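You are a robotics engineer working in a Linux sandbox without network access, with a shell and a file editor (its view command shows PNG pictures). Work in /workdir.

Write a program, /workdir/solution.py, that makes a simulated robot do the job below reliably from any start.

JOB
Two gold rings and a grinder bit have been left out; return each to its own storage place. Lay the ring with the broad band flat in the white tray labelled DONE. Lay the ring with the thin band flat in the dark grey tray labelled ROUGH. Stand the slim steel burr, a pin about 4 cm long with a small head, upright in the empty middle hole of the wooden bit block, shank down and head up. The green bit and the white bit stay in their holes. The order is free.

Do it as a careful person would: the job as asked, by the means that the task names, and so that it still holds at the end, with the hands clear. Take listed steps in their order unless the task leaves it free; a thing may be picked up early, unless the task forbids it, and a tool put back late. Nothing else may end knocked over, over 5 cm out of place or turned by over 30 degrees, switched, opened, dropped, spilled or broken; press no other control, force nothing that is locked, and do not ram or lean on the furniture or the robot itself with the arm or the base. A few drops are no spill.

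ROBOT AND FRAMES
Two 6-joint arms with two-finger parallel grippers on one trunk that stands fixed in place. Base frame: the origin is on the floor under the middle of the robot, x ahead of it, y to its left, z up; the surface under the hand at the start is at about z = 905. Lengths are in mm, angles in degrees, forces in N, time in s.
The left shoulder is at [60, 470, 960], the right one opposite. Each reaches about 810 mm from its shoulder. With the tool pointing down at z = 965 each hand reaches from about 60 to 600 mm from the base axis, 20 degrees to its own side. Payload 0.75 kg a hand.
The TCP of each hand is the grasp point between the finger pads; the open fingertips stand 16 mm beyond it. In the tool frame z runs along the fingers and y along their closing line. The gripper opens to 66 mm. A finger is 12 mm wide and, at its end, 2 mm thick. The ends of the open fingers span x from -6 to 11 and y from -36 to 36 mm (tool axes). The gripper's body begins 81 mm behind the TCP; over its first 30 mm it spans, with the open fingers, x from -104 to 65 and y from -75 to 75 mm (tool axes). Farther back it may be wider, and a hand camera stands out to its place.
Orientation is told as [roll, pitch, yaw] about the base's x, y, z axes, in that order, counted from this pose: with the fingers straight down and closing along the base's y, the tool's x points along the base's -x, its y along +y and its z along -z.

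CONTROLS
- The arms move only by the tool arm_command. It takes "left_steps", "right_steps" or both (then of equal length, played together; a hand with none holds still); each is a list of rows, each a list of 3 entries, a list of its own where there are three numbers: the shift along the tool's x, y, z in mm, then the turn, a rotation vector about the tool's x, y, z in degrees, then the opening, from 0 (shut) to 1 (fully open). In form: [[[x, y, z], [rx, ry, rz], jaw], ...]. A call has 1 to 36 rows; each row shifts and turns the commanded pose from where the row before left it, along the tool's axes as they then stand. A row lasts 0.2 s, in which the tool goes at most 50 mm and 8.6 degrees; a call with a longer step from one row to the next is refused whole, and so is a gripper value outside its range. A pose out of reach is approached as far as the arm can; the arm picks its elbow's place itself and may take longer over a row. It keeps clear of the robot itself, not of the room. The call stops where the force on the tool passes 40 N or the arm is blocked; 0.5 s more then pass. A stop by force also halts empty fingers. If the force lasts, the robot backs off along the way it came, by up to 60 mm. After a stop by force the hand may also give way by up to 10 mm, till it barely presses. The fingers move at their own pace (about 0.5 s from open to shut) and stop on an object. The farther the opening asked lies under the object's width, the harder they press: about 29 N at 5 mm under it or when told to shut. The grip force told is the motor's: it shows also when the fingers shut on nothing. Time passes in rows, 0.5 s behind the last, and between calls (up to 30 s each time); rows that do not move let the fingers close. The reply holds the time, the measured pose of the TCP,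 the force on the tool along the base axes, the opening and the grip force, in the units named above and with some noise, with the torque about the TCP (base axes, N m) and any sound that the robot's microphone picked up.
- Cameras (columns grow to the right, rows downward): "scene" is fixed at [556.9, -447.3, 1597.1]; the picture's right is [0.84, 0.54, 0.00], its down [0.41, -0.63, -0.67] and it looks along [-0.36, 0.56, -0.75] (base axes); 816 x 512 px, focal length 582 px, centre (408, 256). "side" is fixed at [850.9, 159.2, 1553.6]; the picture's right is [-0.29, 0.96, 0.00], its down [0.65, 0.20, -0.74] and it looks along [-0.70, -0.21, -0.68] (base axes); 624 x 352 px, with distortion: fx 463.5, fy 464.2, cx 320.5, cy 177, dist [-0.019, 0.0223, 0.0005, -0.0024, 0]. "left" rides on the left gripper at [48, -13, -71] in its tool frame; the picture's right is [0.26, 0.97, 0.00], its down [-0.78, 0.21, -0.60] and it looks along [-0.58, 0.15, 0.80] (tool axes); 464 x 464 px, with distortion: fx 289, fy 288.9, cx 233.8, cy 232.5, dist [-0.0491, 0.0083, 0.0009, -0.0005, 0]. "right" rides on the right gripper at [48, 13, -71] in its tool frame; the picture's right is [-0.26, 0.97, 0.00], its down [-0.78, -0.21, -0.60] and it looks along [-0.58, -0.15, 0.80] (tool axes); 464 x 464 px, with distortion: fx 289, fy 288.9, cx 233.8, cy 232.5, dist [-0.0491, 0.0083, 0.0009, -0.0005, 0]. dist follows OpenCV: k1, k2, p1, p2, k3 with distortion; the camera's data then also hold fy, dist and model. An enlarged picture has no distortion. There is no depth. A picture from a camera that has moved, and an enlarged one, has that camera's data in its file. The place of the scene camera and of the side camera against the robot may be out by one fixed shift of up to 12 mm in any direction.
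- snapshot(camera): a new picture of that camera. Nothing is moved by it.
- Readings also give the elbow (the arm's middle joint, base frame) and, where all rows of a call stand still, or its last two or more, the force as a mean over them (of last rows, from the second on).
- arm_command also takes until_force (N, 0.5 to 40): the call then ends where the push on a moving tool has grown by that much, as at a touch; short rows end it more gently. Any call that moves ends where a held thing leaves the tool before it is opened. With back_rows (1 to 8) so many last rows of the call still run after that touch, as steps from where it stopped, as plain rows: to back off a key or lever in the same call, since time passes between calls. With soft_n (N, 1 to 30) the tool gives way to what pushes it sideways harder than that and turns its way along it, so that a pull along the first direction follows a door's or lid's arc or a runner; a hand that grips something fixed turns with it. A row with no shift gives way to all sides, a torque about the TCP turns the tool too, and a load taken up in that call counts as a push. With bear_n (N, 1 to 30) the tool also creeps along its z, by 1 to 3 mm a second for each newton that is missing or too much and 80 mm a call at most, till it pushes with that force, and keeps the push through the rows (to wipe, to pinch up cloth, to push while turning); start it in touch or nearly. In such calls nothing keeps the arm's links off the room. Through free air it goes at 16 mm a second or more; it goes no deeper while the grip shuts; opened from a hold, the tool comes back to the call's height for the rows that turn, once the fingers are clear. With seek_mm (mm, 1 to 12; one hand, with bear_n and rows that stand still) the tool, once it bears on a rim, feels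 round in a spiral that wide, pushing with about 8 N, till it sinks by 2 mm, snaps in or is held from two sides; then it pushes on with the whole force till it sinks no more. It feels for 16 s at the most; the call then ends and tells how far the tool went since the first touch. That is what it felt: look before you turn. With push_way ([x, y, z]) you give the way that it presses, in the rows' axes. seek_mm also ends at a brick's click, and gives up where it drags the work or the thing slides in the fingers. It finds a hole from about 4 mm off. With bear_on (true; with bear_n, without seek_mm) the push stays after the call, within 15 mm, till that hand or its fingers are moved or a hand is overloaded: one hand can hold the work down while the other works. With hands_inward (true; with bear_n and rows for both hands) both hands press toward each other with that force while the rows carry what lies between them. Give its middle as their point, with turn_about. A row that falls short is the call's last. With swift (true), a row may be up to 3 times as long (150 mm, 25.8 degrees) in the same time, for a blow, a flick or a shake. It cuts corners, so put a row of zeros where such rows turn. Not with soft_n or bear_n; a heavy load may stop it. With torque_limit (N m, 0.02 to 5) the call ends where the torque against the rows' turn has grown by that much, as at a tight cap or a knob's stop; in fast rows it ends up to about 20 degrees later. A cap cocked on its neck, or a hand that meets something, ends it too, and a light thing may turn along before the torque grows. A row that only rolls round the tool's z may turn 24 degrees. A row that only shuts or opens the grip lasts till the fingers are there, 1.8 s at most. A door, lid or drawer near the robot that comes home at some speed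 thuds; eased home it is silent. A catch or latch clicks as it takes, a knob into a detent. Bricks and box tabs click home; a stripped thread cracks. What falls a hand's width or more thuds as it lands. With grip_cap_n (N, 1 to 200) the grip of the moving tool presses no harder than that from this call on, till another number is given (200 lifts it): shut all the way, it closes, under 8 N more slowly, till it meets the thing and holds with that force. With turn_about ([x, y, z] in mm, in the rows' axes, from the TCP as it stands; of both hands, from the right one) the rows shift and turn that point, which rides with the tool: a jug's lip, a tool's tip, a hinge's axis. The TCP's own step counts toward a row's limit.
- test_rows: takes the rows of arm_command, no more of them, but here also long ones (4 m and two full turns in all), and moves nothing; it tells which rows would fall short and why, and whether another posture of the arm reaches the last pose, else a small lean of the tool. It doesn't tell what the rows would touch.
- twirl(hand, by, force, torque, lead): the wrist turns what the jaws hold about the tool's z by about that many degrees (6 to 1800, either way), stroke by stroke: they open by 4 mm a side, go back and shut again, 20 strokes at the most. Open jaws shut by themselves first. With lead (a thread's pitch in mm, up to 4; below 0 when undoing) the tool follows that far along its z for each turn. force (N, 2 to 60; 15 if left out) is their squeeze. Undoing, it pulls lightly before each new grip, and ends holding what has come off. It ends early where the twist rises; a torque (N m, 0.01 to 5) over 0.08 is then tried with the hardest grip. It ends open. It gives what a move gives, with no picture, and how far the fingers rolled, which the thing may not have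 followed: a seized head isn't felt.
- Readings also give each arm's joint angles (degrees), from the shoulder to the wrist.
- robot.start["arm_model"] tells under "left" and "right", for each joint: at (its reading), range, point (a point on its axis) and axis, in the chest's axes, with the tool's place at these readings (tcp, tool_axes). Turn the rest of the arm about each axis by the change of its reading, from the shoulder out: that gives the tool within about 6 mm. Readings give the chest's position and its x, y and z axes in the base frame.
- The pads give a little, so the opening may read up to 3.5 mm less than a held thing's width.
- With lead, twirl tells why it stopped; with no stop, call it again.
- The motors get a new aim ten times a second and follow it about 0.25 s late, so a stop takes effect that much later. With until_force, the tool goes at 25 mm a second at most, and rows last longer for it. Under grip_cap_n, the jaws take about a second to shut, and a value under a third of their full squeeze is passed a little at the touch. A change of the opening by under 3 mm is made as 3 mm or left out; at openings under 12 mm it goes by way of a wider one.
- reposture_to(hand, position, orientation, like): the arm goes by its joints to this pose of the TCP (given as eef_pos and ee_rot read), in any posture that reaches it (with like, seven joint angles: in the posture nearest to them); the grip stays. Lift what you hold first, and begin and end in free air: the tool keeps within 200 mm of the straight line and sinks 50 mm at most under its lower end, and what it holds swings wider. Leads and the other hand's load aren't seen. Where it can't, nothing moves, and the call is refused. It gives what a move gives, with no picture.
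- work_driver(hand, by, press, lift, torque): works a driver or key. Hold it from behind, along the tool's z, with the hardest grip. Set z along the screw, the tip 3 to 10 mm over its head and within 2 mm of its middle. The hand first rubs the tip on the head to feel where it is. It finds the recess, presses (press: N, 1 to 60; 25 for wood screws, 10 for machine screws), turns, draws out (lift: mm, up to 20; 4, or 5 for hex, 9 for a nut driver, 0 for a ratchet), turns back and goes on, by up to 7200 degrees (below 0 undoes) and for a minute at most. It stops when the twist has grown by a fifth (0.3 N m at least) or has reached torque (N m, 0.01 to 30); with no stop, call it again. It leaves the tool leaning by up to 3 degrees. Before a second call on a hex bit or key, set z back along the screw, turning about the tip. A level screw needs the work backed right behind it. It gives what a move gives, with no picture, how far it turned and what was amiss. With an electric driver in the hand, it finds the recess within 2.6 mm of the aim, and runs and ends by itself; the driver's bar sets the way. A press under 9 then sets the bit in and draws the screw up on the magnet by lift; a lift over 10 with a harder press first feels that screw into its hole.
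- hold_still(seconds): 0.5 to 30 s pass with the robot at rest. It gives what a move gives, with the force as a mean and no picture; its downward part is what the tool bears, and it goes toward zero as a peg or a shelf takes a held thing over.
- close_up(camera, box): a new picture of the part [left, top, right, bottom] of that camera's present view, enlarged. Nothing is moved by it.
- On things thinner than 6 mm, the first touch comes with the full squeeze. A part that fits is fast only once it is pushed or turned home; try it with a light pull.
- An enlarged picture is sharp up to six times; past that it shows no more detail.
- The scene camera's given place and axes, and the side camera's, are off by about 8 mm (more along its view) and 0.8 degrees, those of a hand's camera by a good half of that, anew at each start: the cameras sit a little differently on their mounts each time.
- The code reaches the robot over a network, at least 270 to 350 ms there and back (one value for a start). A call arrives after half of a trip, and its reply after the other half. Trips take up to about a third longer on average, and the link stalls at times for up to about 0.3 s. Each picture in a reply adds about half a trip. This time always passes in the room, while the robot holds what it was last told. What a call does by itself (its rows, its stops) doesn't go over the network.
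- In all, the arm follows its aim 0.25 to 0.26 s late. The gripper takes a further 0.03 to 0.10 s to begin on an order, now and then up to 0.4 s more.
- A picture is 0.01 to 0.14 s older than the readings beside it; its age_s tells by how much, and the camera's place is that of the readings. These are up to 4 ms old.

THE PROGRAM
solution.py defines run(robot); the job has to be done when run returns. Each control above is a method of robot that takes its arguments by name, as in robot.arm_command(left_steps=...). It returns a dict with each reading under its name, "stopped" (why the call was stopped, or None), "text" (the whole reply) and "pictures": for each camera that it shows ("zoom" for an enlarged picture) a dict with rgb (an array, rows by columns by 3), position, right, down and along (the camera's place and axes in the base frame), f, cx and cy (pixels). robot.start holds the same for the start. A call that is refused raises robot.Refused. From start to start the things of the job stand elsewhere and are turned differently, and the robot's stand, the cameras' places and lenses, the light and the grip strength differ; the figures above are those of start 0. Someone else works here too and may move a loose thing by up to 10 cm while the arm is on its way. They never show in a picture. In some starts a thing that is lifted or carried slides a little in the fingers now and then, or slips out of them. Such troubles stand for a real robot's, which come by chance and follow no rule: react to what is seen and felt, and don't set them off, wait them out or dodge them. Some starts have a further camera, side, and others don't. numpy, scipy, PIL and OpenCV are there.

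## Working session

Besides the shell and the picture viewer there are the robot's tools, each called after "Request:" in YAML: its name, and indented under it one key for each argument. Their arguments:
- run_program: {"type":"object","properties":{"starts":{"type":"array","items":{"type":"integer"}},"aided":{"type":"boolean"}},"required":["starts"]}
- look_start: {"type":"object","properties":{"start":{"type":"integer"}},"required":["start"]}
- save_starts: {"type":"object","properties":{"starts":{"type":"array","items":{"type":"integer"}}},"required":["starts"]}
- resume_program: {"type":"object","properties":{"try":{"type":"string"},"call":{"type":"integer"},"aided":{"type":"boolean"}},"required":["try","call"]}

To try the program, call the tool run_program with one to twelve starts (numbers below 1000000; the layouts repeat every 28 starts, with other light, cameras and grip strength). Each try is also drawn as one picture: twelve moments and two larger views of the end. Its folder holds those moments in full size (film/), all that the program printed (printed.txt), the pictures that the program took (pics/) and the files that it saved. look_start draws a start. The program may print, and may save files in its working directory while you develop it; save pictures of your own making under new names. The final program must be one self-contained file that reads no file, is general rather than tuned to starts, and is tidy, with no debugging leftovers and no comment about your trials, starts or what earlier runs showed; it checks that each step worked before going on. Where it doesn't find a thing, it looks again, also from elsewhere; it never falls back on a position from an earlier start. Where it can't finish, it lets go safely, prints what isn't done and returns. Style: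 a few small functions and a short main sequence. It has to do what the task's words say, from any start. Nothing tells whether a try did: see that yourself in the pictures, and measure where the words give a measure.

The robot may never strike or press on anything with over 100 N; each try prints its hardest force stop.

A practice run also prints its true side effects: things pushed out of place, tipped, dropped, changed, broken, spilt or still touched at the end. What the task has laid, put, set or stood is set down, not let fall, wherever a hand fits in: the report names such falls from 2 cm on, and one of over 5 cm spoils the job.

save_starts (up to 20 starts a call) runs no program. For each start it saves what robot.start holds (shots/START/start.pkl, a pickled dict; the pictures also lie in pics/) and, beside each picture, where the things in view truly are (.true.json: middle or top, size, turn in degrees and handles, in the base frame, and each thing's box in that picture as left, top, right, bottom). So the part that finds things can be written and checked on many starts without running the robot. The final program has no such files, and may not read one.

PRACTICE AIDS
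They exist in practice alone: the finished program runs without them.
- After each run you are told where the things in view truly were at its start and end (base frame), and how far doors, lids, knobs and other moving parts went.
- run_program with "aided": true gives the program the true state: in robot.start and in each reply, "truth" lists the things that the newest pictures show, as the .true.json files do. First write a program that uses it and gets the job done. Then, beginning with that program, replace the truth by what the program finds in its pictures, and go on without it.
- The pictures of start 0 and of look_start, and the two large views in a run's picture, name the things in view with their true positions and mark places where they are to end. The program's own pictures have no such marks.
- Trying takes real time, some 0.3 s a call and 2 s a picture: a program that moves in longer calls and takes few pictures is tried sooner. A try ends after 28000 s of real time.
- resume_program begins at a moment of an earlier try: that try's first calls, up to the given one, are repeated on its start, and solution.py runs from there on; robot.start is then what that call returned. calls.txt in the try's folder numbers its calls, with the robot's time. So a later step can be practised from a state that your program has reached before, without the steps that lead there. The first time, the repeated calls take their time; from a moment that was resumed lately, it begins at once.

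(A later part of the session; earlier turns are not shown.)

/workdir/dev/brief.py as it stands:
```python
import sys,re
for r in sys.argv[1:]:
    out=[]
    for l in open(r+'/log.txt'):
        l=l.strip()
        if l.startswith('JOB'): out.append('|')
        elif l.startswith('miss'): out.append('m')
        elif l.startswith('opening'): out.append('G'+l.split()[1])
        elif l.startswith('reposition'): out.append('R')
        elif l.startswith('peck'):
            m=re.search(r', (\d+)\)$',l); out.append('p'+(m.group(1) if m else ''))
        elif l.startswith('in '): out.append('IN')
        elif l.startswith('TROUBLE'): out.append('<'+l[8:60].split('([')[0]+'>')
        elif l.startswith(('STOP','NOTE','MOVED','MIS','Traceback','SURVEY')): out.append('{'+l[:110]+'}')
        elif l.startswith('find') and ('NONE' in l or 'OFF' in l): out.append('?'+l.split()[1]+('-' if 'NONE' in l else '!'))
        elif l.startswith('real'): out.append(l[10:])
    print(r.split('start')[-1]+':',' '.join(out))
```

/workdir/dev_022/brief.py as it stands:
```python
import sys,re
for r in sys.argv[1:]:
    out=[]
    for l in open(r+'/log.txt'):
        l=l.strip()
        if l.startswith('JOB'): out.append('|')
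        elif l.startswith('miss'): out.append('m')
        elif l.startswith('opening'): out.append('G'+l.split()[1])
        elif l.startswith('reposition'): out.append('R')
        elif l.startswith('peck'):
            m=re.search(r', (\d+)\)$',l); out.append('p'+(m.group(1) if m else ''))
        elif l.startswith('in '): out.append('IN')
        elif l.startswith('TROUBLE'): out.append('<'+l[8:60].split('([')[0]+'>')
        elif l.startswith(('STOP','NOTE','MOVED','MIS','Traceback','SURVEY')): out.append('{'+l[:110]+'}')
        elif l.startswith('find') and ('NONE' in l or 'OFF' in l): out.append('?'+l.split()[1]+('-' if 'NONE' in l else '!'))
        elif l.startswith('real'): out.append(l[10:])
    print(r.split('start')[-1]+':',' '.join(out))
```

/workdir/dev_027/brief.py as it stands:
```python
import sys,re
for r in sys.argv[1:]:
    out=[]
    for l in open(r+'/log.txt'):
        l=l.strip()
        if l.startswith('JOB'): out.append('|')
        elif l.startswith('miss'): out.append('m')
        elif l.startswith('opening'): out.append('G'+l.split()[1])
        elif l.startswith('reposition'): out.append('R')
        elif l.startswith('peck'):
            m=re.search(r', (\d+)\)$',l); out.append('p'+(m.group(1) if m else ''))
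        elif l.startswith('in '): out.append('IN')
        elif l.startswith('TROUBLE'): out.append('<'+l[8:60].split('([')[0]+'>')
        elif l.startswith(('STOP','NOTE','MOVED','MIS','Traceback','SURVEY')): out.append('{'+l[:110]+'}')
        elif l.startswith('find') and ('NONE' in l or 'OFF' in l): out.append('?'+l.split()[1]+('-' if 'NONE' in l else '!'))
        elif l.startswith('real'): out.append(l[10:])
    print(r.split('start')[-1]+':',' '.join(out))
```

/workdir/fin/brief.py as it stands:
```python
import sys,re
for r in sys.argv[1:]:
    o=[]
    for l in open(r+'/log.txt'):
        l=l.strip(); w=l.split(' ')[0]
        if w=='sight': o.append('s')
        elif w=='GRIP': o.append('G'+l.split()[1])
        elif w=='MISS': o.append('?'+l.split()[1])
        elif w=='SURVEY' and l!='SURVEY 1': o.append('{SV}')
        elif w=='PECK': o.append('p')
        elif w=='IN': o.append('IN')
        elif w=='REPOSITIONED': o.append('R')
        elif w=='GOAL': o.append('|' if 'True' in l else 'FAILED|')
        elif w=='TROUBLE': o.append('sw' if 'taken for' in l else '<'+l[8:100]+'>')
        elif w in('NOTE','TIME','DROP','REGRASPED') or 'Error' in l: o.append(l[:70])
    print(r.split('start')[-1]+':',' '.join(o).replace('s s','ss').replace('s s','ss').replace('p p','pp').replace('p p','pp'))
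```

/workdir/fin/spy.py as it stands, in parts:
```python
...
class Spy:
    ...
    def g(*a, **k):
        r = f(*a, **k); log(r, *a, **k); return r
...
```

Request:
run_program:
  starts: [2004,2011,2012,2013,2014,2015,2016,2017,2018,2019,2020,2021]
  aided: false

```text
start 2004: the program ran to its end; ended at 492 s after 281 calls; force stops 0; side effects: none; picture: runs/037_start2004/film.png
truly, at the start (base frame, mm): broad cast ring middle [232.0, 188.0, 908.0], turned 24.0 degrees; white ring tray top [373.0, 153.0, 908.0], turned -88.0 degrees; rough ring middle [305.0, 71.0, 907.0], turned -60.0 degrees; grey ring tray top [400.0, -12.0, 908.0], turned -178.0 degrees; steel burr bit middle [339.0, -100.0, 908.0], turned 90.0 degrees; bit block middle hole top [412.0, -184.0, 915.0], turned -104.0 degrees; green rubber point middle [418.0, -156.0, 936.0], turned -104.0 degrees; white ring tray middle [373.0, 153.0, 913.0], turned -88.0 degrees; white felt bob middle [405.0, -213.0, 935.0], turned -104.0 degrees; wooden bit block middle [412.0, -184.0, 915.0], turned -104.0 degrees; grey ring tray middle [400.0, -12.0, 913.0], turned -178.0 degrees; blow gun trigger middle [522.0, -213.0, 914.0], turned to -0.0 degrees (shut 0.0, open 14.0); wooden ring stick middle [518.0, 60.0, 916.0], turned 94.0 degrees; blue blow gun middle [546.0, -185.0, 914.0], turned 90.0 degrees; red rouge bar middle [600.0, -10.0, 916.0], turned 100.0 degrees; yellow polishing cloth middle [602.0, 203.0, 906.0], its own corners [[690.0, 118.0, 906.0], [686.0, 286.0, 907.0], [519.0, 284.0, 908.0], [522.0, 117.0, 906.0]], 100% lying open
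truly, at the end (base frame, mm): broad cast ring middle [368.0, 161.0, 912.0], turned 41.0 degrees; white ring tray top [372.0, 151.0, 908.0], turned -88.0 degrees; rough ring middle [400.0, -12.0, 911.0], turned 5.0 degrees; grey ring tray top [398.0, -13.0, 908.0], turned -178.0 degrees; steel burr bit middle [413.0, -183.0, 934.0], turned 84.0 degrees; bit block middle hole top [412.0, -184.0, 915.0], turned -104.0 degrees; white felt bob middle [405.0, -213.0, 935.0], turned -104.0 degrees; wooden bit block middle [412.0, -184.0, 915.0], turned -104.0 degrees; white ring tray middle [372.0, 151.0, 913.0], turned -88.0 degrees; green rubber point middle [418.0, -155.0, 936.0], turned -104.0 degrees; red air cock middle [558.0, -520.0, 967.0], turned to 90.0 degrees (shut 0.0, open 90.0); blow gun trigger middle [522.0, -213.0, 914.0], turned to -0.0 degrees (shut 0.0, open 14.0); blue blow gun middle [546.0, -185.0, 914.0], turned 90.0 degrees; blue blow gun hose middle [618.0, -298.0, 910.0]; yellow polishing cloth middle [602.0, 203.0, 906.0], its own corners [[690.0, 118.0, 906.0], [686.0, 286.0, 907.0], [519.0, 284.0, 908.0], [522.0, 117.0, 906.0]], 100% lying open; grey ring tray middle [398.0, -13.0, 913.0], turned -178.0 degrees
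truly, parts that move: blow gun trigger turns from 0 (shut) to 14 (open) degrees: -0 at the start, -0 to -0 on the way, -0 at the end; red air cock turns from 0 (shut) to 90 (open) degrees: 90 at the start, 90 to 90 on the way, 90 at the end; press ram slides from 0 (shut) to 42 (open) mm: 0 at the start, 0 to 0 on the way, 0 at the end; bench scale tare button slides from 0 (shut) to 2 (open) mm: -0 at the start, -0 to -0 on the way, -0 at the end
Note: what was taken for the white tray is the grey tray.
Note: what was taken for the broad ring is the thin ring.

start 2011: the program ran to its end; ended at 528 s after 294 calls; force stops 0; side effects: none; picture: runs/037_start2011/film.png
truly, at the start (base frame, mm): broad cast ring middle [316.0, 227.0, 908.0], turned 122.0 degrees; white ring tray top [417.0, 336.0, 908.0], turned 5.0 degrees; rough ring middle [252.0, 54.0, 907.0], turned -12.0 degrees; grey ring tray top [399.0, 75.0, 908.0], turned 91.0 degrees; steel burr bit middle [339.0, -50.0, 908.0], turned 90.0 degrees; bit block middle hole top [430.0, -209.0, 915.0], turned 87.0 degrees; grey ring tray middle [399.0, 75.0, 913.0], turned 91.0 degrees; white felt bob middle [432.0, -179.0, 935.0], turned 87.0 degrees; white ring tray middle [417.0, 336.0, 913.0], turned 5.0 degrees; wooden bit block middle [430.0, -209.0, 915.0], turned 87.0 degrees; green rubber point middle [429.0, -238.0, 936.0], turned 87.0 degrees; wooden ring stick middle [518.0, 110.0, 916.0], turned 94.0 degrees; blow gun trigger middle [522.0, -163.0, 914.0], turned to -0.0 degrees (shut 0.0, open 14.0); blue blow gun middle [546.0, -135.0, 914.0], turned 90.0 degrees; red rouge bar middle [600.0, 40.0, 916.0], turned 100.0 degrees; yellow polishing cloth middle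 [602.0, 253.0, 906.0], its own corners [[690.0, 168.0, 906.0], [686.0, 336.0, 907.0], [519.0, 334.0, 908.0], [522.0, 167.0, 906.0]], 100% lying open
truly, at the end (base frame, mm): broad cast ring middle [429.0, 343.0, 912.0], turned 149.0 degrees; white ring tray top [418.0, 340.0, 908.0], turned 5.0 degrees; rough ring middle [400.0, 68.0, 911.0], turned -9.0 degrees; grey ring tray top [399.0, 75.0, 908.0], turned 91.0 degrees; steel burr bit middle [431.0, -208.0, 934.0], turned -10.0 degrees; bit block middle hole top [430.0, -209.0, 915.0], turned 87.0 degrees; white ring tray middle [418.0, 340.0, 913.0], turned 5.0 degrees; green rubber point middle [429.0, -238.0, 936.0], turned 87.0 degrees; wooden bit block middle [430.0, -209.0, 915.0], turned 87.0 degrees; white felt bob middle [431.0, -179.0, 935.0], turned 87.0 degrees; red air cock middle [558.0, -470.0, 967.0], turned to 90.0 degrees (shut 0.0, open 90.0); blow gun trigger middle [522.0, -163.0, 914.0], turned to -0.0 degrees (shut 0.0, open 14.0); grey ring tray middle [399.0, 75.0, 913.0], turned 91.0 degrees; blue blow gun middle [546.0, -135.0, 914.0], turned 90.0 degrees; yellow polishing cloth middle [602.0, 253.0, 906.0], its own corners [[690.0, 168.0, 906.0], [686.0, 336.0, 907.0], [519.0, 334.0, 908.0], [522.0, 167.0, 906.0]], 100% lying open; vice jaw middle [232.0, -770.0, 975.0], slid to -0.0 (shut 0.0, open 80.0)
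truly, parts that move: blow gun trigger turns from 0 (shut) to 14 (open) degrees: -0 at the start, -0 to -0 on the way, -0 at the end; red air cock turns from 0 (shut) to 90 (open) degrees: 90 at the start, 90 to 90 on the way, 90 at the end; vice jaw slides from 0 (shut) to 80 (open) mm: -0 at the start, -0 to -0 on the way, -0 at the end; press ram slides from 0 (shut) to 42 (open) mm: 0 at the start, 0 to 0 on the way, 0 at the end; cotton polishing mop turns from 0 (shut) to 360 (open) degrees: 0 at the start, 0 to 0 on the way, 0 at the end
Note: what was taken for the white tray is the grey tray.
Note: what was taken for the broad ring is the thin ring.

start 2012: the program ran to its end; ended at 515 s after 280 calls; force stops 0; side effects: none; picture: runs/037_start2012/film.png
truly, at the start (base frame, mm): broad cast ring middle [305.0, 89.0, 908.0], turned -13.0 degrees; white ring tray top [418.0, 236.0, 908.0], turned -127.0 degrees; rough ring middle [393.0, 31.0, 907.0], turned 79.0 degrees; grey ring tray top [462.0, 49.0, 908.0], turned -85.0 degrees; steel burr bit middle [389.0, -50.0, 908.0], turned 90.0 degrees; bit block middle hole top [496.0, -103.0, 915.0], turned -99.0 degrees; white ring tray middle [418.0, 236.0, 913.0], turned -127.0 degrees; grey ring tray middle [462.0, 49.0, 913.0], turned -85.0 degrees; white felt bob middle [491.0, -132.0, 935.0], turned -99.0 degrees; green rubber point middle [499.0, -74.0, 936.0], turned -99.0 degrees; wooden bit block middle [496.0, -103.0, 915.0], turned -99.0 degrees; wooden ring stick middle [568.0, 110.0, 916.0], turned 94.0 degrees; blow gun trigger middle [572.0, -163.0, 914.0], turned to -0.0 degrees (shut 0.0, open 14.0); blue blow gun middle [596.0, -135.0, 914.0], turned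 90.0 degrees; red rouge bar middle [650.0, 40.0, 916.0], turned 100.0 degrees; yellow polishing cloth middle [652.0, 253.0, 906.0], its own corners [[740.0, 168.0, 906.0], [736.0, 336.0, 907.0], [569.0, 334.0, 908.0], [572.0, 167.0, 906.0]], 100% lying open
truly, at the end (base frame, mm): broad cast ring middle [412.0, 236.0, 912.0], turned 12.0 degrees; white ring tray top [417.0, 234.0, 908.0], turned -127.0 degrees; rough ring middle [459.0, 55.0, 911.0], turned 33.0 degrees; grey ring tray top [462.0, 50.0, 908.0], turned -85.0 degrees; steel burr bit middle [496.0, -101.0, 934.0], turned 92.0 degrees; bit block middle hole top [496.0, -103.0, 915.0], turned -99.0 degrees; white ring tray middle [417.0, 234.0, 913.0], turned -127.0 degrees; white felt bob middle [492.0, -133.0, 935.0], turned -99.0 degrees; red air cock middle [608.0, -470.0, 967.0], turned to 90.0 degrees (shut 0.0, open 90.0); wooden bit block middle [496.0, -103.0, 915.0], turned -99.0 degrees; bench scale tare button middle [584.0, 575.0, 924.0], slid to -0.0 (shut 0.0, open 2.0); vice screw bar middle [207.0, -770.0, 951.0], turned to -0.0 degrees (shut 0.0, open 200.0); green rubber point middle [499.0, -74.0, 936.0], turned -99.0 degrees; blow gun trigger middle [572.0, -163.0, 914.0], turned to -0.0 degrees (shut 0.0, open 14.0); grey ring tray middle [462.0, 50.0, 913.0], turned -85.0 degrees; blue blow gun middle [596.0, -135.0, 914.0], turned 90.0 degrees
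truly, parts that move: blow gun trigger turns from 0 (shut) to 14 (open) degrees: -0 at the start, -0 to -0 on the way, -0 at the end; red air cock turns from 0 (shut) to 90 (open) degrees: 90 at the start, 90 to 90 on the way, 90 at the end; vice screw bar turns from 0 (shut) to 200 (open) degrees: -0 at the start, -0 to -0 on the way, -0 at the end; bench scale tare button slides from 0 (shut) to 2 (open) mm: -0 at the start, -0 to -0 on the way, -0 at the end; cotton polishing mop turns from 0 (shut) to 360 (open) degrees: 0 at the start, 0 to 0 on the way, 0 at the end
Note: what was taken for the white tray is the grey tray.
Note: what was taken for the broad ring is the thin ring.

start 2013: the program ran to its end; ended at 520 s after 290 calls; force stops 0; side effects: none; picture: runs/037_start2013/film.png
truly, at the start (base frame, mm): broad cast ring middle [339.0, 75.0, 908.0], turned -76.0 degrees; white ring tray top [322.0, 284.0, 908.0], turned 30.0 degrees; rough ring middle [291.0, -23.0, 907.0], turned -66.0 degrees; grey ring tray top [436.0, -28.0, 908.0], turned 90.0 degrees; steel burr bit middle [339.0, -100.0, 908.0], turned 90.0 degrees; bit block middle hole top [355.0, -279.0, 915.0], turned 21.0 degrees; white ring tray middle [322.0, 284.0, 913.0], turned 30.0 degrees; green rubber point middle [328.0, -290.0, 936.0], turned 21.0 degrees; white felt bob middle [383.0, -268.0, 935.0], turned 21.0 degrees; grey ring tray middle [436.0, -28.0, 913.0], turned 90.0 degrees; wooden bit block middle [355.0, -279.0, 915.0], turned 21.0 degrees; wooden ring stick middle [518.0, 60.0, 916.0], turned 94.0 degrees; blow gun trigger middle [522.0, -213.0, 914.0], turned to -0.0 degrees (shut 0.0, open 14.0); blue blow gun middle [546.0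, -185.0, 914.0], turned 90.0 degrees; red rouge bar middle [600.0, -10.0, 916.0], turned 100.0 degrees; yellow polishing cloth middle [602.0, 202.0, 906.0], its own corners [[690.0, 118.0, 906.0], [686.0, 285.0, 907.0], [519.0, 283.0, 908.0], [522.0, 117.0, 906.0]], 100% lying open
truly, at the end (base frame, mm): broad cast ring middle [318.0, 280.0, 912.0], turned -51.0 degrees; white ring tray top [319.0, 280.0, 908.0], turned 30.0 degrees; rough ring middle [432.0, -25.0, 911.0], turned -81.0 degrees; grey ring tray top [433.0, -24.0, 908.0], turned 89.0 degrees; steel burr bit middle [355.0, -278.0, 934.0], turned -170.0 degrees; bit block middle hole top [355.0, -279.0, 915.0], turned 21.0 degrees; green rubber point middle [328.0, -290.0, 936.0], turned 21.0 degrees; white ring tray middle [319.0, 280.0, 913.0], turned 30.0 degrees; white felt bob middle [383.0, -268.0, 935.0], turned 21.0 degrees; wooden bit block middle [355.0, -279.0, 915.0], turned 21.0 degrees; red air cock middle [558.0, -520.0, 967.0], turned to 90.0 degrees (shut 0.0, open 90.0); blow gun trigger middle [522.0, -213.0, 914.0], turned to -0.0 degrees (shut 0.0, open 14.0); blue blow gun middle [546.0, -185.0, 914.0], turned 90.0 degrees; blue blow gun hose middle [618.0, -298.0, 910.0]; yellow polishing cloth middle [602.0, 202.0, 906.0], its own corners [[690.0, 118.0, 906.0], [686.0, 285.0, 907.0], [519.0, 283.0, 908.0], [522.0, 117.0, 906.0]], 100% lying open; grey ring tray middle [433.0, -24.0, 913.0], turned 89.0 degrees
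truly, parts that move: blow gun trigger turns from 0 (shut) to 14 (open) degrees: -0 at the start, -0 to -0 on the way, -0 at the end; red air cock turns from 0 (shut) to 90 (open) degrees: 90 at the start, 90 to 90 on the way, 90 at the end; bench scale tare button slides from 0 (shut) to 2 (open) mm: -0 at the start, -0 to -0 on the way, -0 at the end; press ram slides from 0 (shut) to 42 (open) mm: 0 at the start, 0 to 0 on the way, 0 at the end
Note: what was taken for the broad ring is the thin ring.

start 2014: the program ran to its end; ended at 494 s after 275 calls; force stops 0; side effects: none; picture: runs/037_start2014/film.png
truly, at the start (base frame, mm): broad cast ring middle [319.0, 65.0, 908.0], turned 109.0 degrees; white ring tray top [292.0, 224.0, 908.0], turned -29.0 degrees; rough ring middle [232.0, 25.0, 907.0], turned -83.0 degrees; grey ring tray top [411.0, 1.0, 908.0], turned -82.0 degrees; steel burr bit middle [339.0, -100.0, 908.0], turned 90.0 degrees; bit block middle hole top [310.0, -219.0, 915.0], turned 107.0 degrees; white felt bob middle [301.0, -190.0, 935.0], turned 107.0 degrees; white ring tray middle [292.0, 224.0, 913.0], turned -29.0 degrees; green rubber point middle [320.0, -246.0, 936.0], turned 107.0 degrees; wooden bit block middle [310.0, -219.0, 915.0], turned 107.0 degrees; grey ring tray middle [411.0, 1.0, 913.0], turned -82.0 degrees; wooden ring stick middle [518.0, 60.0, 916.0], turned 94.0 degrees; blow gun trigger middle [522.0, -213.0, 914.0], turned to -0.0 degrees (shut 0.0, open 14.0); blue blow gun middle [546.0, -185.0, 914.0], turned 90.0 degrees; yellow polishing cloth middle [602.0, 202.0, 906.0], its own corners [[690.0, 118.0, 906.0], [686.0, 285.0, 907.0], [519.0, 283.0, 908.0], [522.0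, 117.0, 906.0]], 100% lying open; red rouge bar middle [600.0, -10.0, 916.0], turned 100.0 degrees
truly, at the end (base frame, mm): broad cast ring middle [290.0, 230.0, 912.0], turned 108.0 degrees; white ring tray top [291.0, 223.0, 908.0], turned -29.0 degrees; rough ring middle [413.0, 2.0, 911.0], turned -104.0 degrees; grey ring tray top [411.0, 1.0, 908.0], turned -82.0 degrees; steel burr bit middle [310.0, -217.0, 934.0], turned 46.0 degrees; bit block middle hole top [311.0, -218.0, 915.0], turned 107.0 degrees; green rubber point middle [321.0, -246.0, 936.0], turned 107.0 degrees; white ring tray middle [291.0, 223.0, 913.0], turned -29.0 degrees; wooden bit block middle [311.0, -218.0, 915.0], turned 107.0 degrees; white felt bob middle [302.0, -190.0, 935.0], turned 107.0 degrees; red air cock middle [558.0, -520.0, 967.0], turned to 90.0 degrees (shut 0.0, open 90.0); bench scale tare button middle [534.0, 525.0, 924.0], slid to -0.0 (shut 0.0, open 2.0); blow gun trigger middle [522.0, -213.0, 914.0], turned to -0.0 degrees (shut 0.0, open 14.0); blue blow gun middle [546.0, -185.0, 914.0], turned 90.0 degrees; blue blow gun hose middle [618.0, -298.0, 910.0]; yellow polishing cloth middle [602.0, 202.0, 906.0], its own corners [[690.0, 118.0, 906.0], [686.0, 285.0, 907.0], [519.0, 283.0, 908.0], [522.0, 117.0, 906.0]], 100% lying open
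truly, parts that move: blow gun trigger turns from 0 (shut) to 14 (open) degrees: -0 at the start, -0 to -0 on the way, -0 at the end; red air cock turns from 0 (shut) to 90 (open) degrees: 90 at the start, 90 to 90 on the way, 90 at the end; bench scale tare button slides from 0 (shut) to 2 (open) mm: -0 at the start, -0 to -0 on the way, -0 at the end
Note: what was taken for the white tray is the grey tray.

start 2015: the program ran to its end; ended at 605 s after 364 calls; force stops 0; side effects: none; picture: runs/037_start2015/film.png
truly, at the start (base frame, mm): broad cast ring middle [297.0, 163.0, 908.0], turned -171.0 degrees; white ring tray top [394.0, 271.0, 908.0], turned 40.0 degrees; rough ring middle [386.0, 124.0, 907.0], turned 98.0 degrees; grey ring tray top [411.0, -16.0, 908.0], turned -177.0 degrees; steel burr bit middle [339.0, -100.0, 908.0], turned 90.0 degrees; bit block middle hole top [376.0, -265.0, 915.0], turned -28.0 degrees; white ring tray middle [394.0, 271.0, 913.0], turned 40.0 degrees; grey ring tray middle [411.0, -16.0, 913.0], turned -177.0 degrees; green rubber point middle [350.0, -252.0, 936.0], turned -28.0 degrees; wooden bit block middle [376.0, -265.0, 915.0], turned -28.0 degrees; white felt bob middle [402.0, -279.0, 935.0], turned -28.0 degrees; wooden ring stick middle [518.0, 60.0, 916.0], turned 94.0 degrees; blow gun trigger middle [522.0, -213.0, 914.0], turned to -0.0 degrees (shut 0.0, open 14.0); blue blow gun middle [546.0, -185.0, 914.0], turned 90.0 degrees; yellow polishing cloth middle [602.0, 202.0, 906.0], its own corners [[690.0, 118.0, 906.0], [686.0, 285.0, 907.0], [519.0, 283.0, 908.0], [522.0, 117.0, 906.0]], 100% lying open; red rouge bar middle [600.0, -10.0, 916.0], turned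 100.0 degrees
truly, at the end (base frame, mm): broad cast ring middle [384.0, 265.0, 912.0], turned -158.0 degrees; white ring tray top [392.0, 266.0, 908.0], turned 40.0 degrees; rough ring middle [406.0, -16.0, 911.0], turned 81.0 degrees; grey ring tray top [411.0, -15.0, 908.0], turned -177.0 degrees; steel burr bit middle [377.0, -265.0, 934.0], turned 129.0 degrees; bit block middle hole top [375.0, -265.0, 915.0], turned -28.0 degrees; green rubber point middle [350.0, -252.0, 936.0], turned -28.0 degrees; white felt bob middle [402.0, -279.0, 935.0], turned -28.0 degrees; wooden bit block middle [375.0, -265.0, 915.0], turned -28.0 degrees; white ring tray middle [392.0, 266.0, 913.0], turned 40.0 degrees; red air cock middle [558.0, -520.0, 967.0], turned to 90.0 degrees (shut 0.0, open 90.0); bench scale tare button middle [534.0, 525.0, 924.0], slid to -0.0 (shut 0.0, open 2.0); blow gun trigger middle [522.0, -213.0, 914.0], turned to -0.0 degrees (shut 0.0, open 14.0); blue blow gun middle [546.0, -185.0, 914.0], turned 90.0 degrees; blue blow gun hose middle [618.0, -298.0, 910.0]; yellow polishing cloth middle [602.0, 202.0, 906.0], its own corners [[690.0, 118.0, 906.0], [686.0, 285.0, 907.0], [519.0, 283.0, 908.0], [522.0, 117.0, 906.0]], 100% lying open
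truly, parts that move: blow gun trigger turns from 0 (shut) to 14 (open) degrees: -0 at the start, -0 to -0 on the way, -0 at the end; red air cock turns from 0 (shut) to 90 (open) degrees: 90 at the start, 90 to 90 on the way, 90 at the end; bench scale tare button slides from 0 (shut) to 2 (open) mm: -0 at the start, -0 to -0 on the way, -0 at the end; press ram slides from 0 (shut) to 42 (open) mm: 0 at the start, 0 to 0 on the way, 0 at the end
Note: what was taken for the white tray is the grey tray.
Note: what was taken for the broad ring is the thin ring.
Note: the fingers do not settle beside the burr.

start 2016: the program ran to its end; ended at 421 s after 231 calls; force stops 0; side effects: none; picture: runs/037_start2016/film.png
truly, at the start (base frame, mm): broad cast ring middle [262.0, 132.0, 908.0], turned 68.0 degrees; white ring tray top [378.0, 236.0, 908.0], turned -33.0 degrees; rough ring middle [304.0, 18.0, 907.0], turned -85.0 degrees; grey ring tray top [414.0, 20.0, 908.0], turned -82.0 degrees; steel burr bit middle [339.0, -100.0, 908.0], turned 90.0 degrees; bit block middle hole top [443.0, -192.0, 915.0], turned -136.0 degrees; grey ring tray middle [414.0, 20.0, 913.0], turned -82.0 degrees; white felt bob middle [421.0, -213.0, 935.0], turned -137.0 degrees; green rubber point middle [463.0, -171.0, 936.0], turned -136.0 degrees; white ring tray middle [378.0, 236.0, 913.0], turned -33.0 degrees; wooden bit block middle [443.0, -192.0, 915.0], turned -136.0 degrees; wooden ring stick middle [518.0, 60.0, 916.0], turned 94.0 degrees; blow gun trigger middle [522.0, -213.0, 914.0], turned to -0.0 degrees (shut 0.0, open 14.0); blue blow gun middle [546.0, -185.0, 914.0], turned 90.0 degrees; red rouge bar middle [600.0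, -10.0, 916.0], turned 100.0 degrees; yellow polishing cloth middle [602.0, 202.0, 906.0], its own corners [[690.0, 118.0, 906.0], [686.0, 285.0, 907.0], [519.0, 283.0, 908.0], [522.0, 117.0, 906.0]], 100% lying open
truly, at the end (base frame, mm): broad cast ring middle [379.0, 244.0, 912.0], turned 100.0 degrees; white ring tray top [381.0, 240.0, 908.0], turned -33.0 degrees; rough ring middle [412.0, 38.0, 911.0], turned -76.0 degrees; grey ring tray top [414.0, 20.0, 908.0], turned -82.0 degrees; steel burr bit middle [443.0, -193.0, 934.0], turned 34.0 degrees; bit block middle hole top [443.0, -192.0, 915.0], turned -137.0 degrees; white ring tray middle [381.0, 240.0, 913.0], turned -33.0 degrees; white felt bob middle [421.0, -213.0, 935.0], turned -137.0 degrees; wooden bit block middle [443.0, -192.0, 915.0], turned -137.0 degrees; green rubber point middle [463.0, -172.0, 936.0], turned -136.0 degrees; red air cock middle [558.0, -520.0, 967.0], turned to 90.0 degrees (shut 0.0, open 90.0); blow gun trigger middle [522.0, -213.0, 914.0], turned to -0.0 degrees (shut 0.0, open 14.0); blue blow gun middle [546.0, -185.0, 914.0], turned 90.0 degrees; blue blow gun hose middle [618.0, -298.0, 910.0]; yellow polishing cloth middle [602.0, 202.0, 906.0], its own corners [[690.0, 118.0, 906.0], [686.0, 285.0, 907.0], [519.0, 283.0, 908.0], [522.0, 117.0, 906.0]], 100% lying open; grey ring tray middle [414.0, 20.0, 913.0], turned -82.0 degrees
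truly, parts that move: blow gun trigger turns from 0 (shut) to 14 (open) degrees: -0 at the start, -0 to -0 on the way, -0 at the end; red air cock turns from 0 (shut) to 90 (open) degrees: 90 at the start, 90 to 90 on the way, 90 at the end; bench scale tare button slides from 0 (shut) to 2 (open) mm: -0 at the start, -0 to -0 on the way, -0 at the end
Note: what was taken for the white tray is the grey tray.
Note: what was taken for the broad ring is the thin ring.

start 2017: the program ran to its end; ended at 479 s after 270 calls; force stops 0; side effects: none; picture: runs/037_start2017/film.png
truly, at the start (base frame, mm): broad cast ring middle [233.0, 83.0, 908.0], turned -42.0 degrees; white ring tray top [419.0, 315.0, 908.0], turned 101.0 degrees; rough ring middle [271.0, 9.0, 907.0], turned -3.0 degrees; grey ring tray top [440.0, 0.0, 908.0], turned 90.0 degrees; steel burr bit middle [339.0, -100.0, 908.0], turned 90.0 degrees; bit block middle hole top [343.0, -234.0, 915.0], turned -113.0 degrees; green rubber point middle [353.0, -207.0, 936.0], turned -113.0 degrees; white felt bob middle [332.0, -262.0, 935.0], turned -113.0 degrees; wooden bit block middle [343.0, -234.0, 915.0], turned -113.0 degrees; grey ring tray middle [440.0, 0.0, 913.0], turned 90.0 degrees; white ring tray middle [419.0, 315.0, 913.0], turned 101.0 degrees; wooden ring stick middle [518.0, 60.0, 916.0], turned 94.0 degrees; blow gun trigger middle [522.0, -213.0, 914.0], turned to -0.0 degrees (shut 0.0, open 14.0); blue blow gun middle [546.0, -185.0, 914.0], turned 90.0 degrees; red rouge bar middle [600.0, -10.0, 916.0], turned 100.0 degrees; yellow polishing cloth middle [602.0, 203.0, 906.0], its own corners [[690.0, 118.0, 906.0], [686.0, 286.0, 907.0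], [519.0, 284.0, 908.0], [522.0, 117.0, 906.0]], 100% lying open
truly, at the end (base frame, mm): broad cast ring middle [415.0, 309.0, 912.0], turned -6.0 degrees; white ring tray top [418.0, 311.0, 908.0], turned 101.0 degrees; rough ring middle [442.0, 14.0, 911.0], turned 5.0 degrees; grey ring tray top [441.0, 0.0, 908.0], turned 90.0 degrees; steel burr bit middle [343.0, -233.0, 934.0], turned 78.0 degrees; bit block middle hole top [344.0, -234.0, 915.0], turned -113.0 degrees; white felt bob middle [332.0, -262.0, 935.0], turned -113.0 degrees; wooden bit block middle [344.0, -234.0, 915.0], turned -113.0 degrees; green rubber point middle [354.0, -207.0, 936.0], turned -113.0 degrees; white ring tray middle [418.0, 311.0, 913.0], turned 101.0 degrees; red air cock middle [558.0, -520.0, 967.0], turned to 90.0 degrees (shut 0.0, open 90.0); bench scale tare button middle [534.0, 525.0, 924.0], slid to -0.0 (shut 0.0, open 2.0); blow gun trigger middle [522.0, -213.0, 914.0], turned to -0.0 degrees (shut 0.0, open 14.0); blue blow gun middle [546.0, -185.0, 914.0], turned 90.0 degrees; blue blow gun hose middle [618.0, -298.0, 910.0]; yellow polishing cloth middle [602.0, 203.0, 906.0], its own corners [[690.0, 118.0, 906.0], [686.0, 286.0, 907.0], [519.0, 284.0, 908.0], [522.0, 117.0, 906.0]], 100% lying open
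truly, parts that move: blow gun trigger turns from 0 (shut) to 14 (open) degrees: -0 at the start, -0 to -0 on the way, -0 at the end; red air cock turns from 0 (shut) to 90 (open) degrees: 90 at the start, 90 to 90 on the way, 90 at the end; bench scale tare button slides from 0 (shut) to 2 (open) mm: -0 at the start, -0 to -0 on the way, -0 at the end; press ram slides from 0 (shut) to 42 (open) mm: 0 at the start, 0 to 0 on the way, 0 at the end
Note: what was taken for the white tray is the grey tray.
Note: what was taken for the broad ring is the thin ring.
Note: the burr was not gripped.

start 2018: the program ran to its end; ended at 528 s after 297 calls; force stops 0; side effects: none; picture: runs/037_start2018/film.png
truly, at the start (base frame, mm): broad cast ring middle [287.0, 134.0, 908.0], turned -30.0 degrees; white ring tray top [487.0, 205.0, 908.0], turned -76.0 degrees; rough ring middle [289.0, 18.0, 907.0], turned -142.0 degrees; grey ring tray top [424.0, -54.0, 908.0], turned 31.0 degrees; steel burr bit middle [389.0, -150.0, 908.0], turned 90.0 degrees; bit block middle hole top [501.0, -272.0, 915.0], turned -170.0 degrees; white felt bob middle [471.0, -277.0, 935.0], turned -171.0 degrees; grey ring tray middle [424.0, -54.0, 913.0], turned 31.0 degrees; wooden bit block middle [501.0, -272.0, 915.0], turned -170.0 degrees; green rubber point middle [529.0, -266.0, 936.0], turned -170.0 degrees; white ring tray middle [487.0, 205.0, 913.0], turned -76.0 degrees; blow gun trigger middle [572.0, -263.0, 914.0], turned to -0.0 degrees (shut 0.0, open 14.0); blue blow gun middle [596.0, -235.0, 914.0], turned 90.0 degrees; wooden ring stick middle [568.0, 10.0, 916.0], turned 94.0 degrees; red rouge bar middle [650.0, -60.0, 916.0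], turned 100.0 degrees; steel ring peg middle [700.0, -150.0, 947.0], turned 90.0 degrees
truly, at the end (base frame, mm): broad cast ring middle [480.0, 204.0, 912.0], turned -2.0 degrees; white ring tray top [485.0, 202.0, 908.0], turned -76.0 degrees; rough ring middle [421.0, -52.0, 911.0], turned -154.0 degrees; grey ring tray top [425.0, -51.0, 908.0], turned 30.0 degrees; steel burr bit middle [500.0, -272.0, 934.0], turned -155.0 degrees; bit block middle hole top [501.0, -272.0, 915.0], turned -171.0 degrees; white felt bob middle [471.0, -277.0, 935.0], turned -171.0 degrees; wooden bit block middle [501.0, -272.0, 915.0], turned -171.0 degrees; green rubber point middle [529.0, -266.0, 936.0], turned -170.0 degrees; white ring tray middle [485.0, 202.0, 913.0], turned -76.0 degrees; blow gun trigger middle [572.0, -263.0, 914.0], turned to -0.0 degrees (shut 0.0, open 14.0); bench scale tare button middle [584.0, 475.0, 924.0], slid to -0.0 (shut 0.0, open 2.0); blue blow gun middle [596.0, -235.0, 914.0], turned 90.0 degrees; grey ring tray middle [425.0, -51.0, 913.0], turned 30.0 degrees; red air cock middle [608.0, -570.0, 967.0], turned to 90.0 degrees (shut 0.0, open 90.0); lot card middle [430.0, 710.0, 905.0], turned -94.0 degrees
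truly, parts that move: blow gun trigger turns from 0 (shut) to 14 (open) degrees: -0 at the start, -0 to -0 on the way, -0 at the end; bench scale tare button slides from 0 (shut) to 2 (open) mm: -0 at the start, -0 to -0 on the way, -0 at the end; red air cock turns from 0 (shut) to 90 (open) degrees: 90 at the start, 90 to 90 on the way, 90 at the end; press ram slides from 0 (shut) to 42 (open) mm: 0 at the start, 0 to 0 on the way, 0 at the end
Note: what was taken for the white tray is the grey tray.
Note: what was taken for the broad ring is the thin ring.

start 2019: the program ran to its end; ended at 509 s after 285 calls; force stops 0; side effects: none; picture: runs/037_start2019/film.png
truly, at the start (base frame, mm): broad cast ring middle [277.0, 172.0, 908.0], turned 135.0 degrees; white ring tray top [394.0, 268.0, 908.0], turned 50.0 degrees; rough ring middle [293.0, 95.0, 907.0], turned -40.0 degrees; grey ring tray top [402.0, 56.0, 908.0], turned -70.0 degrees; steel burr bit middle [339.0, -50.0, 908.0], turned 90.0 degrees; bit block middle hole top [443.0, -194.0, 915.0], turned -20.0 degrees; white ring tray middle [394.0, 268.0, 913.0], turned 50.0 degrees; green rubber point middle [415.0, -185.0, 936.0], turned -20.0 degrees; grey ring tray middle [402.0, 56.0, 913.0], turned -70.0 degrees; wooden bit block middle [443.0, -194.0, 915.0], turned -20.0 degrees; white felt bob middle [471.0, -204.0, 935.0], turned -20.0 degrees; wooden ring stick middle [518.0, 110.0, 916.0], turned 94.0 degrees; blow gun trigger middle [522.0, -163.0, 914.0], turned to -0.0 degrees (shut 0.0, open 14.0); blue blow gun middle [546.0, -135.0, 914.0], turned 90.0 degrees; yellow polishing cloth middle [602.0, 252.0, 906.0], its own corners [[690.0, 168.0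, 906.0], [686.0, 335.0, 907.0], [519.0, 333.0, 908.0], [522.0, 167.0, 906.0]], 100% lying open; red rouge bar middle [600.0, 40.0, 916.0], turned 100.0 degrees
truly, at the end (base frame, mm): broad cast ring middle [386.0, 268.0, 912.0], turned 163.0 degrees; white ring tray top [393.0, 265.0, 908.0], turned 50.0 degrees; rough ring middle [398.0, 53.0, 911.0], turned -32.0 degrees; grey ring tray top [399.0, 53.0, 908.0], turned -70.0 degrees; steel burr bit middle [444.0, -194.0, 934.0], turned 130.0 degrees; bit block middle hole top [443.0, -194.0, 915.0], turned -20.0 degrees; white ring tray middle [393.0, 265.0, 913.0], turned 50.0 degrees; green rubber point middle [416.0, -185.0, 936.0], turned -20.0 degrees; white felt bob middle [471.0, -204.0, 935.0], turned -20.0 degrees; wooden bit block middle [443.0, -194.0, 915.0], turned -20.0 degrees; red air cock middle [558.0, -470.0, 967.0], turned to 90.0 degrees (shut 0.0, open 90.0); bench scale tare button middle [534.0, 575.0, 924.0], slid to -0.0 (shut 0.0, open 2.0); blow gun trigger middle [522.0, -163.0, 914.0], turned to -0.0 degrees (shut 0.0, open 14.0); grey ring tray middle [399.0, 53.0, 913.0], turned -70.0 degrees; blue blow gun middle [546.0, -135.0, 914.0], turned 90.0 degrees; vice jaw middle [232.0, -770.0, 975.0], slid to -0.0 (shut 0.0, open 80.0)
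truly, parts that move: blow gun trigger turns from 0 (shut) to 14 (open) degrees: -0 at the start, -0 to -0 on the way, -0 at the end; red air cock turns from 0 (shut) to 90 (open) degrees: 90 at the start, 90 to 90 on the way, 90 at the end; vice jaw slides from 0 (shut) to 80 (open) mm: -0 at the start, -0 to -0 on the way, -0 at the end; bench scale tare button slides from 0 (shut) to 2 (open) mm: -0 at the start, -0 to -0 on the way, -0 at the end; cotton polishing mop turns from 0 (shut) to 360 (open) degrees: 0 at the start, 0 to 0 on the way, 0 at the end
Note: what was taken for the white tray is the grey tray.
Note: what was taken for the broad ring is the thin ring.

start 2020: the program ran to its end; ended at 512 s after 278 calls; force stops 0; side effects: none; picture: runs/037_start2020/film.png
truly, at the start (base frame, mm): broad cast ring middle [348.0, 95.0, 908.0], turned -103.0 degrees; white ring tray top [352.0, 249.0, 908.0], turned 132.0 degrees; rough ring middle [336.0, -53.0, 907.0], turned -91.0 degrees; grey ring tray top [432.0, 7.0, 908.0], turned 2.0 degrees; steel burr bit middle [389.0, -100.0, 908.0], turned 90.0 degrees; bit block middle hole top [366.0, -191.0, 915.0], turned 107.0 degrees; white felt bob middle [357.0, -162.0, 935.0], turned 107.0 degrees; green rubber point middle [375.0, -218.0, 936.0], turned 107.0 degrees; wooden bit block middle [366.0, -191.0, 915.0], turned 107.0 degrees; white ring tray middle [352.0, 249.0, 913.0], turned 132.0 degrees; grey ring tray middle [432.0, 7.0, 913.0], turned 2.0 degrees; blow gun trigger middle [572.0, -213.0, 914.0], turned to -0.0 degrees (shut 0.0, open 14.0); blue blow gun middle [596.0, -185.0, 914.0], turned 90.0 degrees; wooden ring stick middle [568.0, 60.0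, 916.0], turned 94.0 degrees; red rouge bar middle [650.0, -10.0, 916.0], turned 100.0 degrees; blue blow gun hose middle [668.0, -298.0, 910.0]
truly, at the end (base frame, mm): broad cast ring middle [352.0, 252.0, 912.0], turned -81.0 degrees; white ring tray top [352.0, 249.0, 908.0], turned 132.0 degrees; rough ring middle [430.0, 8.0, 911.0], turned -111.0 degrees; grey ring tray top [432.0, 7.0, 908.0], turned 2.0 degrees; steel burr bit middle [365.0, -191.0, 934.0], turned 117.0 degrees; bit block middle hole top [366.0, -191.0, 915.0], turned 107.0 degrees; white ring tray middle [352.0, 249.0, 913.0], turned 132.0 degrees; green rubber point middle [376.0, -218.0, 936.0], turned 107.0 degrees; wooden bit block middle [366.0, -191.0, 915.0], turned 107.0 degrees; white felt bob middle [358.0, -162.0, 935.0], turned 107.0 degrees; red air cock middle [608.0, -520.0, 967.0], turned to 90.0 degrees (shut 0.0, open 90.0); blow gun trigger middle [572.0, -213.0, 914.0], turned to -0.0 degrees (shut 0.0, open 14.0); blue blow gun middle [596.0, -185.0, 914.0], turned 90.0 degrees
truly, parts that move: blow gun trigger turns from 0 (shut) to 14 (open) degrees: -0 at the start, -0 to -0 on the way, -0 at the end; red air cock turns from 0 (shut) to 90 (open) degrees: 90 at the start, 90 to 90 on the way, 90 at the end; bench scale tare button slides from 0 (shut) to 2 (open) mm: -0 at the start, -0 to -0 on the way, -0 at the end
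Note: what was taken for the white tray is the grey tray.
Note: what was taken for the broad ring is the thin ring.

start 2021: the program ran to its end; ended at 392 s after 217 calls; force stops 0; side effects: none; picture: runs/037_start2021/film.png
truly, at the start (base frame, mm): broad cast ring middle [271.0, 76.0, 908.0], turned 84.0 degrees; white ring tray top [402.0, 178.0, 908.0], turned 20.0 degrees; rough ring middle [239.0, -37.0, 907.0], turned -100.0 degrees; grey ring tray top [364.0, -43.0, 908.0], turned -81.0 degrees; steel burr bit middle [339.0, -150.0, 908.0], turned 90.0 degrees; bit block middle hole top [285.0, -253.0, 915.0], turned 123.0 degrees; white felt bob middle [269.0, -228.0, 935.0], turned 123.0 degrees; green rubber point middle [302.0, -277.0, 936.0], turned 123.0 degrees; wooden bit block middle [285.0, -253.0, 915.0], turned 123.0 degrees; grey ring tray middle [364.0, -43.0, 913.0], turned -81.0 degrees; white ring tray middle [402.0, 178.0, 913.0], turned 20.0 degrees; blow gun trigger middle [522.0, -263.0, 914.0], turned to -0.0 degrees (shut 0.0, open 14.0); blue blow gun middle [546.0, -235.0, 914.0], turned 90.0 degrees; wooden ring stick middle [518.0, 10.0, 916.0], turned 94.0 degrees; red rouge bar middle [600.0, -60.0, 916.0], turned 100.0 degrees; yellow polishing cloth middle [602.0, 152.0, 906.0], its own corners [[690.0, 68.0, 906.0], [686.0, 235.0, 907.0], [519.0, 233.0, 908.0], [522.0, 67.0, 906.0]], 100% lying open
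truly, at the end (base frame, mm): broad cast ring middle [386.0, 183.0, 912.0], turned 97.0 degrees; white ring tray top [400.0, 176.0, 908.0], turned 20.0 degrees; rough ring middle [361.0, -39.0, 911.0], turned -124.0 degrees; grey ring tray top [360.0, -40.0, 908.0], turned -81.0 degrees; steel burr bit middle [286.0, -255.0, 934.0], turned 78.0 degrees; bit block middle hole top [285.0, -254.0, 915.0], turned 123.0 degrees; green rubber point middle [302.0, -278.0, 936.0], turned 123.0 degrees; white felt bob middle [269.0, -229.0, 935.0], turned 123.0 degrees; wooden bit block middle [285.0, -254.0, 915.0], turned 123.0 degrees; white ring tray middle [400.0, 176.0, 913.0], turned 20.0 degrees; blow gun trigger middle [522.0, -263.0, 914.0], turned to -0.0 degrees (shut 0.0, open 14.0); blue blow gun middle [546.0, -235.0, 914.0], turned 90.0 degrees; red air cock middle [558.0, -570.0, 967.0], turned to 90.0 degrees (shut 0.0, open 90.0); grey ring tray middle [360.0, -40.0, 913.0], turned -81.0 degrees; blue blow gun hose middle [618.0, -348.0, 910.0]; yellow polishing cloth middle [602.0, 152.0, 906.0], its own corners [[690.0, 68.0, 906.0], [686.0, 235.0, 907.0], [519.0, 233.0, 908.0], [522.0, 67.0, 906.0]], 100% lying open
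truly, parts that move: blow gun trigger turns from 0 (shut) to 14 (open) degrees: -0 at the start, -0 to -0 on the way, -0 at the end; red air cock turns from 0 (shut) to 90 (open) degrees: 90 at the start, 90 to 90 on the way, 90 at the end; bench scale tare button slides from 0 (shut) to 2 (open) mm: -0 at the start, -0 to -0 on the way, -0 at the end
Note: what was taken for the white tray is the grey tray.
```

```bash
cd /workdir; python3 fin/brief.py runs/037*; grep -h "RELEASE" runs/037*/log.txt | awk '{printf "%s@%s ",$2,$4}'; echo; python3 - <<'E'
import glob,re,numpy as np
R=[]
for p in glob.glob('/workdir/runs/037*/log.txt'):
    for l in open(p):
        if 'ease' in l and 'moved' in l: R.append([[float(x) for x in g.split()] for g in re.findall(r'\[(.*?)\]',l)])
R=np.array(R); np.set_printoptions(precision=1,suppress=True)
print(len(R)); 
for k,n in enumerate(('before','after','moved')): print(n,np.percentile(np.linalg.norm(R[:,k],axis=1),[10,50,90,100]),'z',np.percentile(R[:,k,2],[0,10,50,90,100]))
E
grep -B8 -A8 "not gripped" runs/037_start2017/log.txt | cut -c1-170; grep -B22 "do not settle" runs/037_start2015/log.txt | grep sight | cut -c1-170
```

```text
2004: sw sw sss G20.2 | sss G19.6 | sss G1.9 R ss G1.5 p IN | | | | TIME 992 cpu 87
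2011: sw sw ss G19.4 | sss G18.7 | sss G1.6 R sssss G2.0 p IN | | | | TIME 1044 cpu 87
2012: sw sw sss G18.6 | ss G20.2 | ss G1.9 R sss G1.3 p IN | | | | TIME 1010 cpu 86
2013: sw ss G19.8 | sss G19.4 | sssss G2.0 p IN | | ?thin ?thin ?thin ?thin ?thin ?thin ?thin ?thin ?thin {SV} | | TIME 1003 cpu 92
2014: sw sss G19.8 | ss G19.7 | ss G1.5 R ss G1.8 p IN | | | | TIME 1038 cpu 87
2015: sw sw sss G19.1 | sss G19.1 | ssssssss <the fingers do not settle beside the burr> ss G1.4 R sss G1.4 p IN | | | | TIME 1190 cpu 93
2016: sw sw sss G18.5 | sss G19.9 | sss G1.8 p IN | | | | TIME 915 cpu 80
2017: sw sw sss G20.1 | sss G19.4 | sss G0.0 <the burr was not gripped> sssss G1.4 p IN | | | | TIME 974 cpu 83
2018: sw sw sss G19.8 | ss G19.9 | ssss G1.9 R ssss G1.9 p IN | | | | TIME 1004 cpu 84
2019: sw sw sss G19.7 | ss G20.0 | sss G1.7 R sssss G2.0 p IN | | | | TIME 996 cpu 87
2020: sw sw ?burr ss G18.6 | ss G19.5 | ss G1.8 R ssss G1.4 p IN | | | | TIME 1026 cpu 90
2021: sw sss G18.5 | ss G18.5 | sss G1.5 p IN | | | | TIME 854 cpu 78
20.2@4.0 19.6@3.0 1.9@0.6 1.9@29.8 19.4@2.4 18.7@4.9 2.0@0.4 1.8@27.2 18.6@4.8 20.2@3.2 1.9@-0.4 1.9@29.4 19.8@3.4 18.9@3.1 2.0@34.2 19.8@3.3 19.7@6.8 1.8@-0.3 1.8@31.5 19.1@4.8 18.4@3.5 1.4@-0.5 1.8@31.4 18.5@3.0 19.9@4.2 1.8@29.7 20.1@4.5 19.4@5.5 2.0@30.4 19.7@4.9 19.9@4.0 1.9@-0.1 1.9@25.1 19.7@3.3 20.0@3.2 1.7@0.4 2.0@29.2 18.5@4.3 19.5@4.0 1.8@0.2 1.8@29.5 18.5@4.8 18.5@3.2 1.8@32.2 
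125
before [ 8.6 13.6 21.2 28.7] z [-3.4  3.1  7.9 13.7 21. ]
after [ 2.1  7.  21.2 31.5] z [-6.9 -3.9  0.3  5.6 11.3]
moved [0.1 0.2 0.5 2.3] z [-0.4 -0.2  0.   0.4  2.2]
  sight burr 0.69 [335.88 -93.5 ] h-0 t0.00 tip [332.06 -93.72 975.22] offset 0.0
   touch () [ 0.9  1.1  1.1 -0.1  0.9]
   ease [-16.3 -12.8  -3.4] -> [ 0.9  0.7 -0.6] moved [0.3 0.3 1. ]
  sight burr 0.56 [337.62 -94.78] h-2 t0.00 tip [328.51 -93.63 907.78] offset -1.9
   touch () [-3.5 -3.4 -3.4 -3.5 -3.4]
   ease [ 2.2 -0.3  2.4] -> [-7.6 -7.5 -4.3] moved [-0.2  0.3  0.1]
  sight burr 0.61 [336.69 -96.05] h1 t0.00 tip [332.76 -95.07 908.07] offset 1.3
GRIP 0.0
TROUBLE the burr was not gripped
 LOOK block right [ 341. -232.] ['0.63 [ 341.3  -231.84] h68 t0.04'] 53 
 LOOK burr right [332. -95.] ['0.90 [337.67 -95.01] h3 t0.00'] 54 None
  sight burr 0.70 [335.94 -93.16] h-0 t0.00 tip [334.95 -94.33 976.41] offset 0.0
   touch () [ 5.1  5.3  5.   4.7  3.8  3.3 -1.  -2.2 -3.7 -3.8 -3.8]
   ease [-13.2 -13.4   5. ] -> [-7.7 -6.6 -3.2] moved [-0.  -0.1  0.1]
  sight burr 0.67 [337.54 -95.36] h-0 t0.00 tip [330.17 -94.94 908.05] offset 3.7
   touch () [-0.3 -0.3 -0.2 -0.1 -0.3]
   ease [-17.4 -16.2   0.3] -> [-10.9  -9.   -4.2] moved [0.7 0.9 1. ]
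  sight burr 0.71 [ 339.2  -100.26] h0 t0.00 tip [333.34 -97.75 973.28] offset 0.0
  sight burr 0.69 [ 340.15 -100.57] h-0 t0.00 tip [ 332.95 -100.8   908.1 ] offset -2.5
  sight burr 0.67 [ 340.16 -100.64] h-1 t0.00 tip [ 333.77 -100.61  908.13] offset -2.4
  sight burr 0.71 [340.32 -99.31] h2 t0.00 tip [ 333.98 -100.21  908.08] offset -2.5
  sight burr 0.68 [340.23 -99.44] h2 t0.00 tip [333.55 -98.59 907.89] offset -2.3
  sight burr 0.69 [340.18 -99.28] h2 t0.00 tip [333.78 -99.31 908.14] offset -2.3
  sight burr 0.69 [340.24 -99.48] h2 t0.00 tip [334.3  -99.24 908.02] offset -2.1
  sight burr 0.71 [340.39 -99.28] h2 t0.00 tip [333.86 -99.08 908.01] offset -2.4
```

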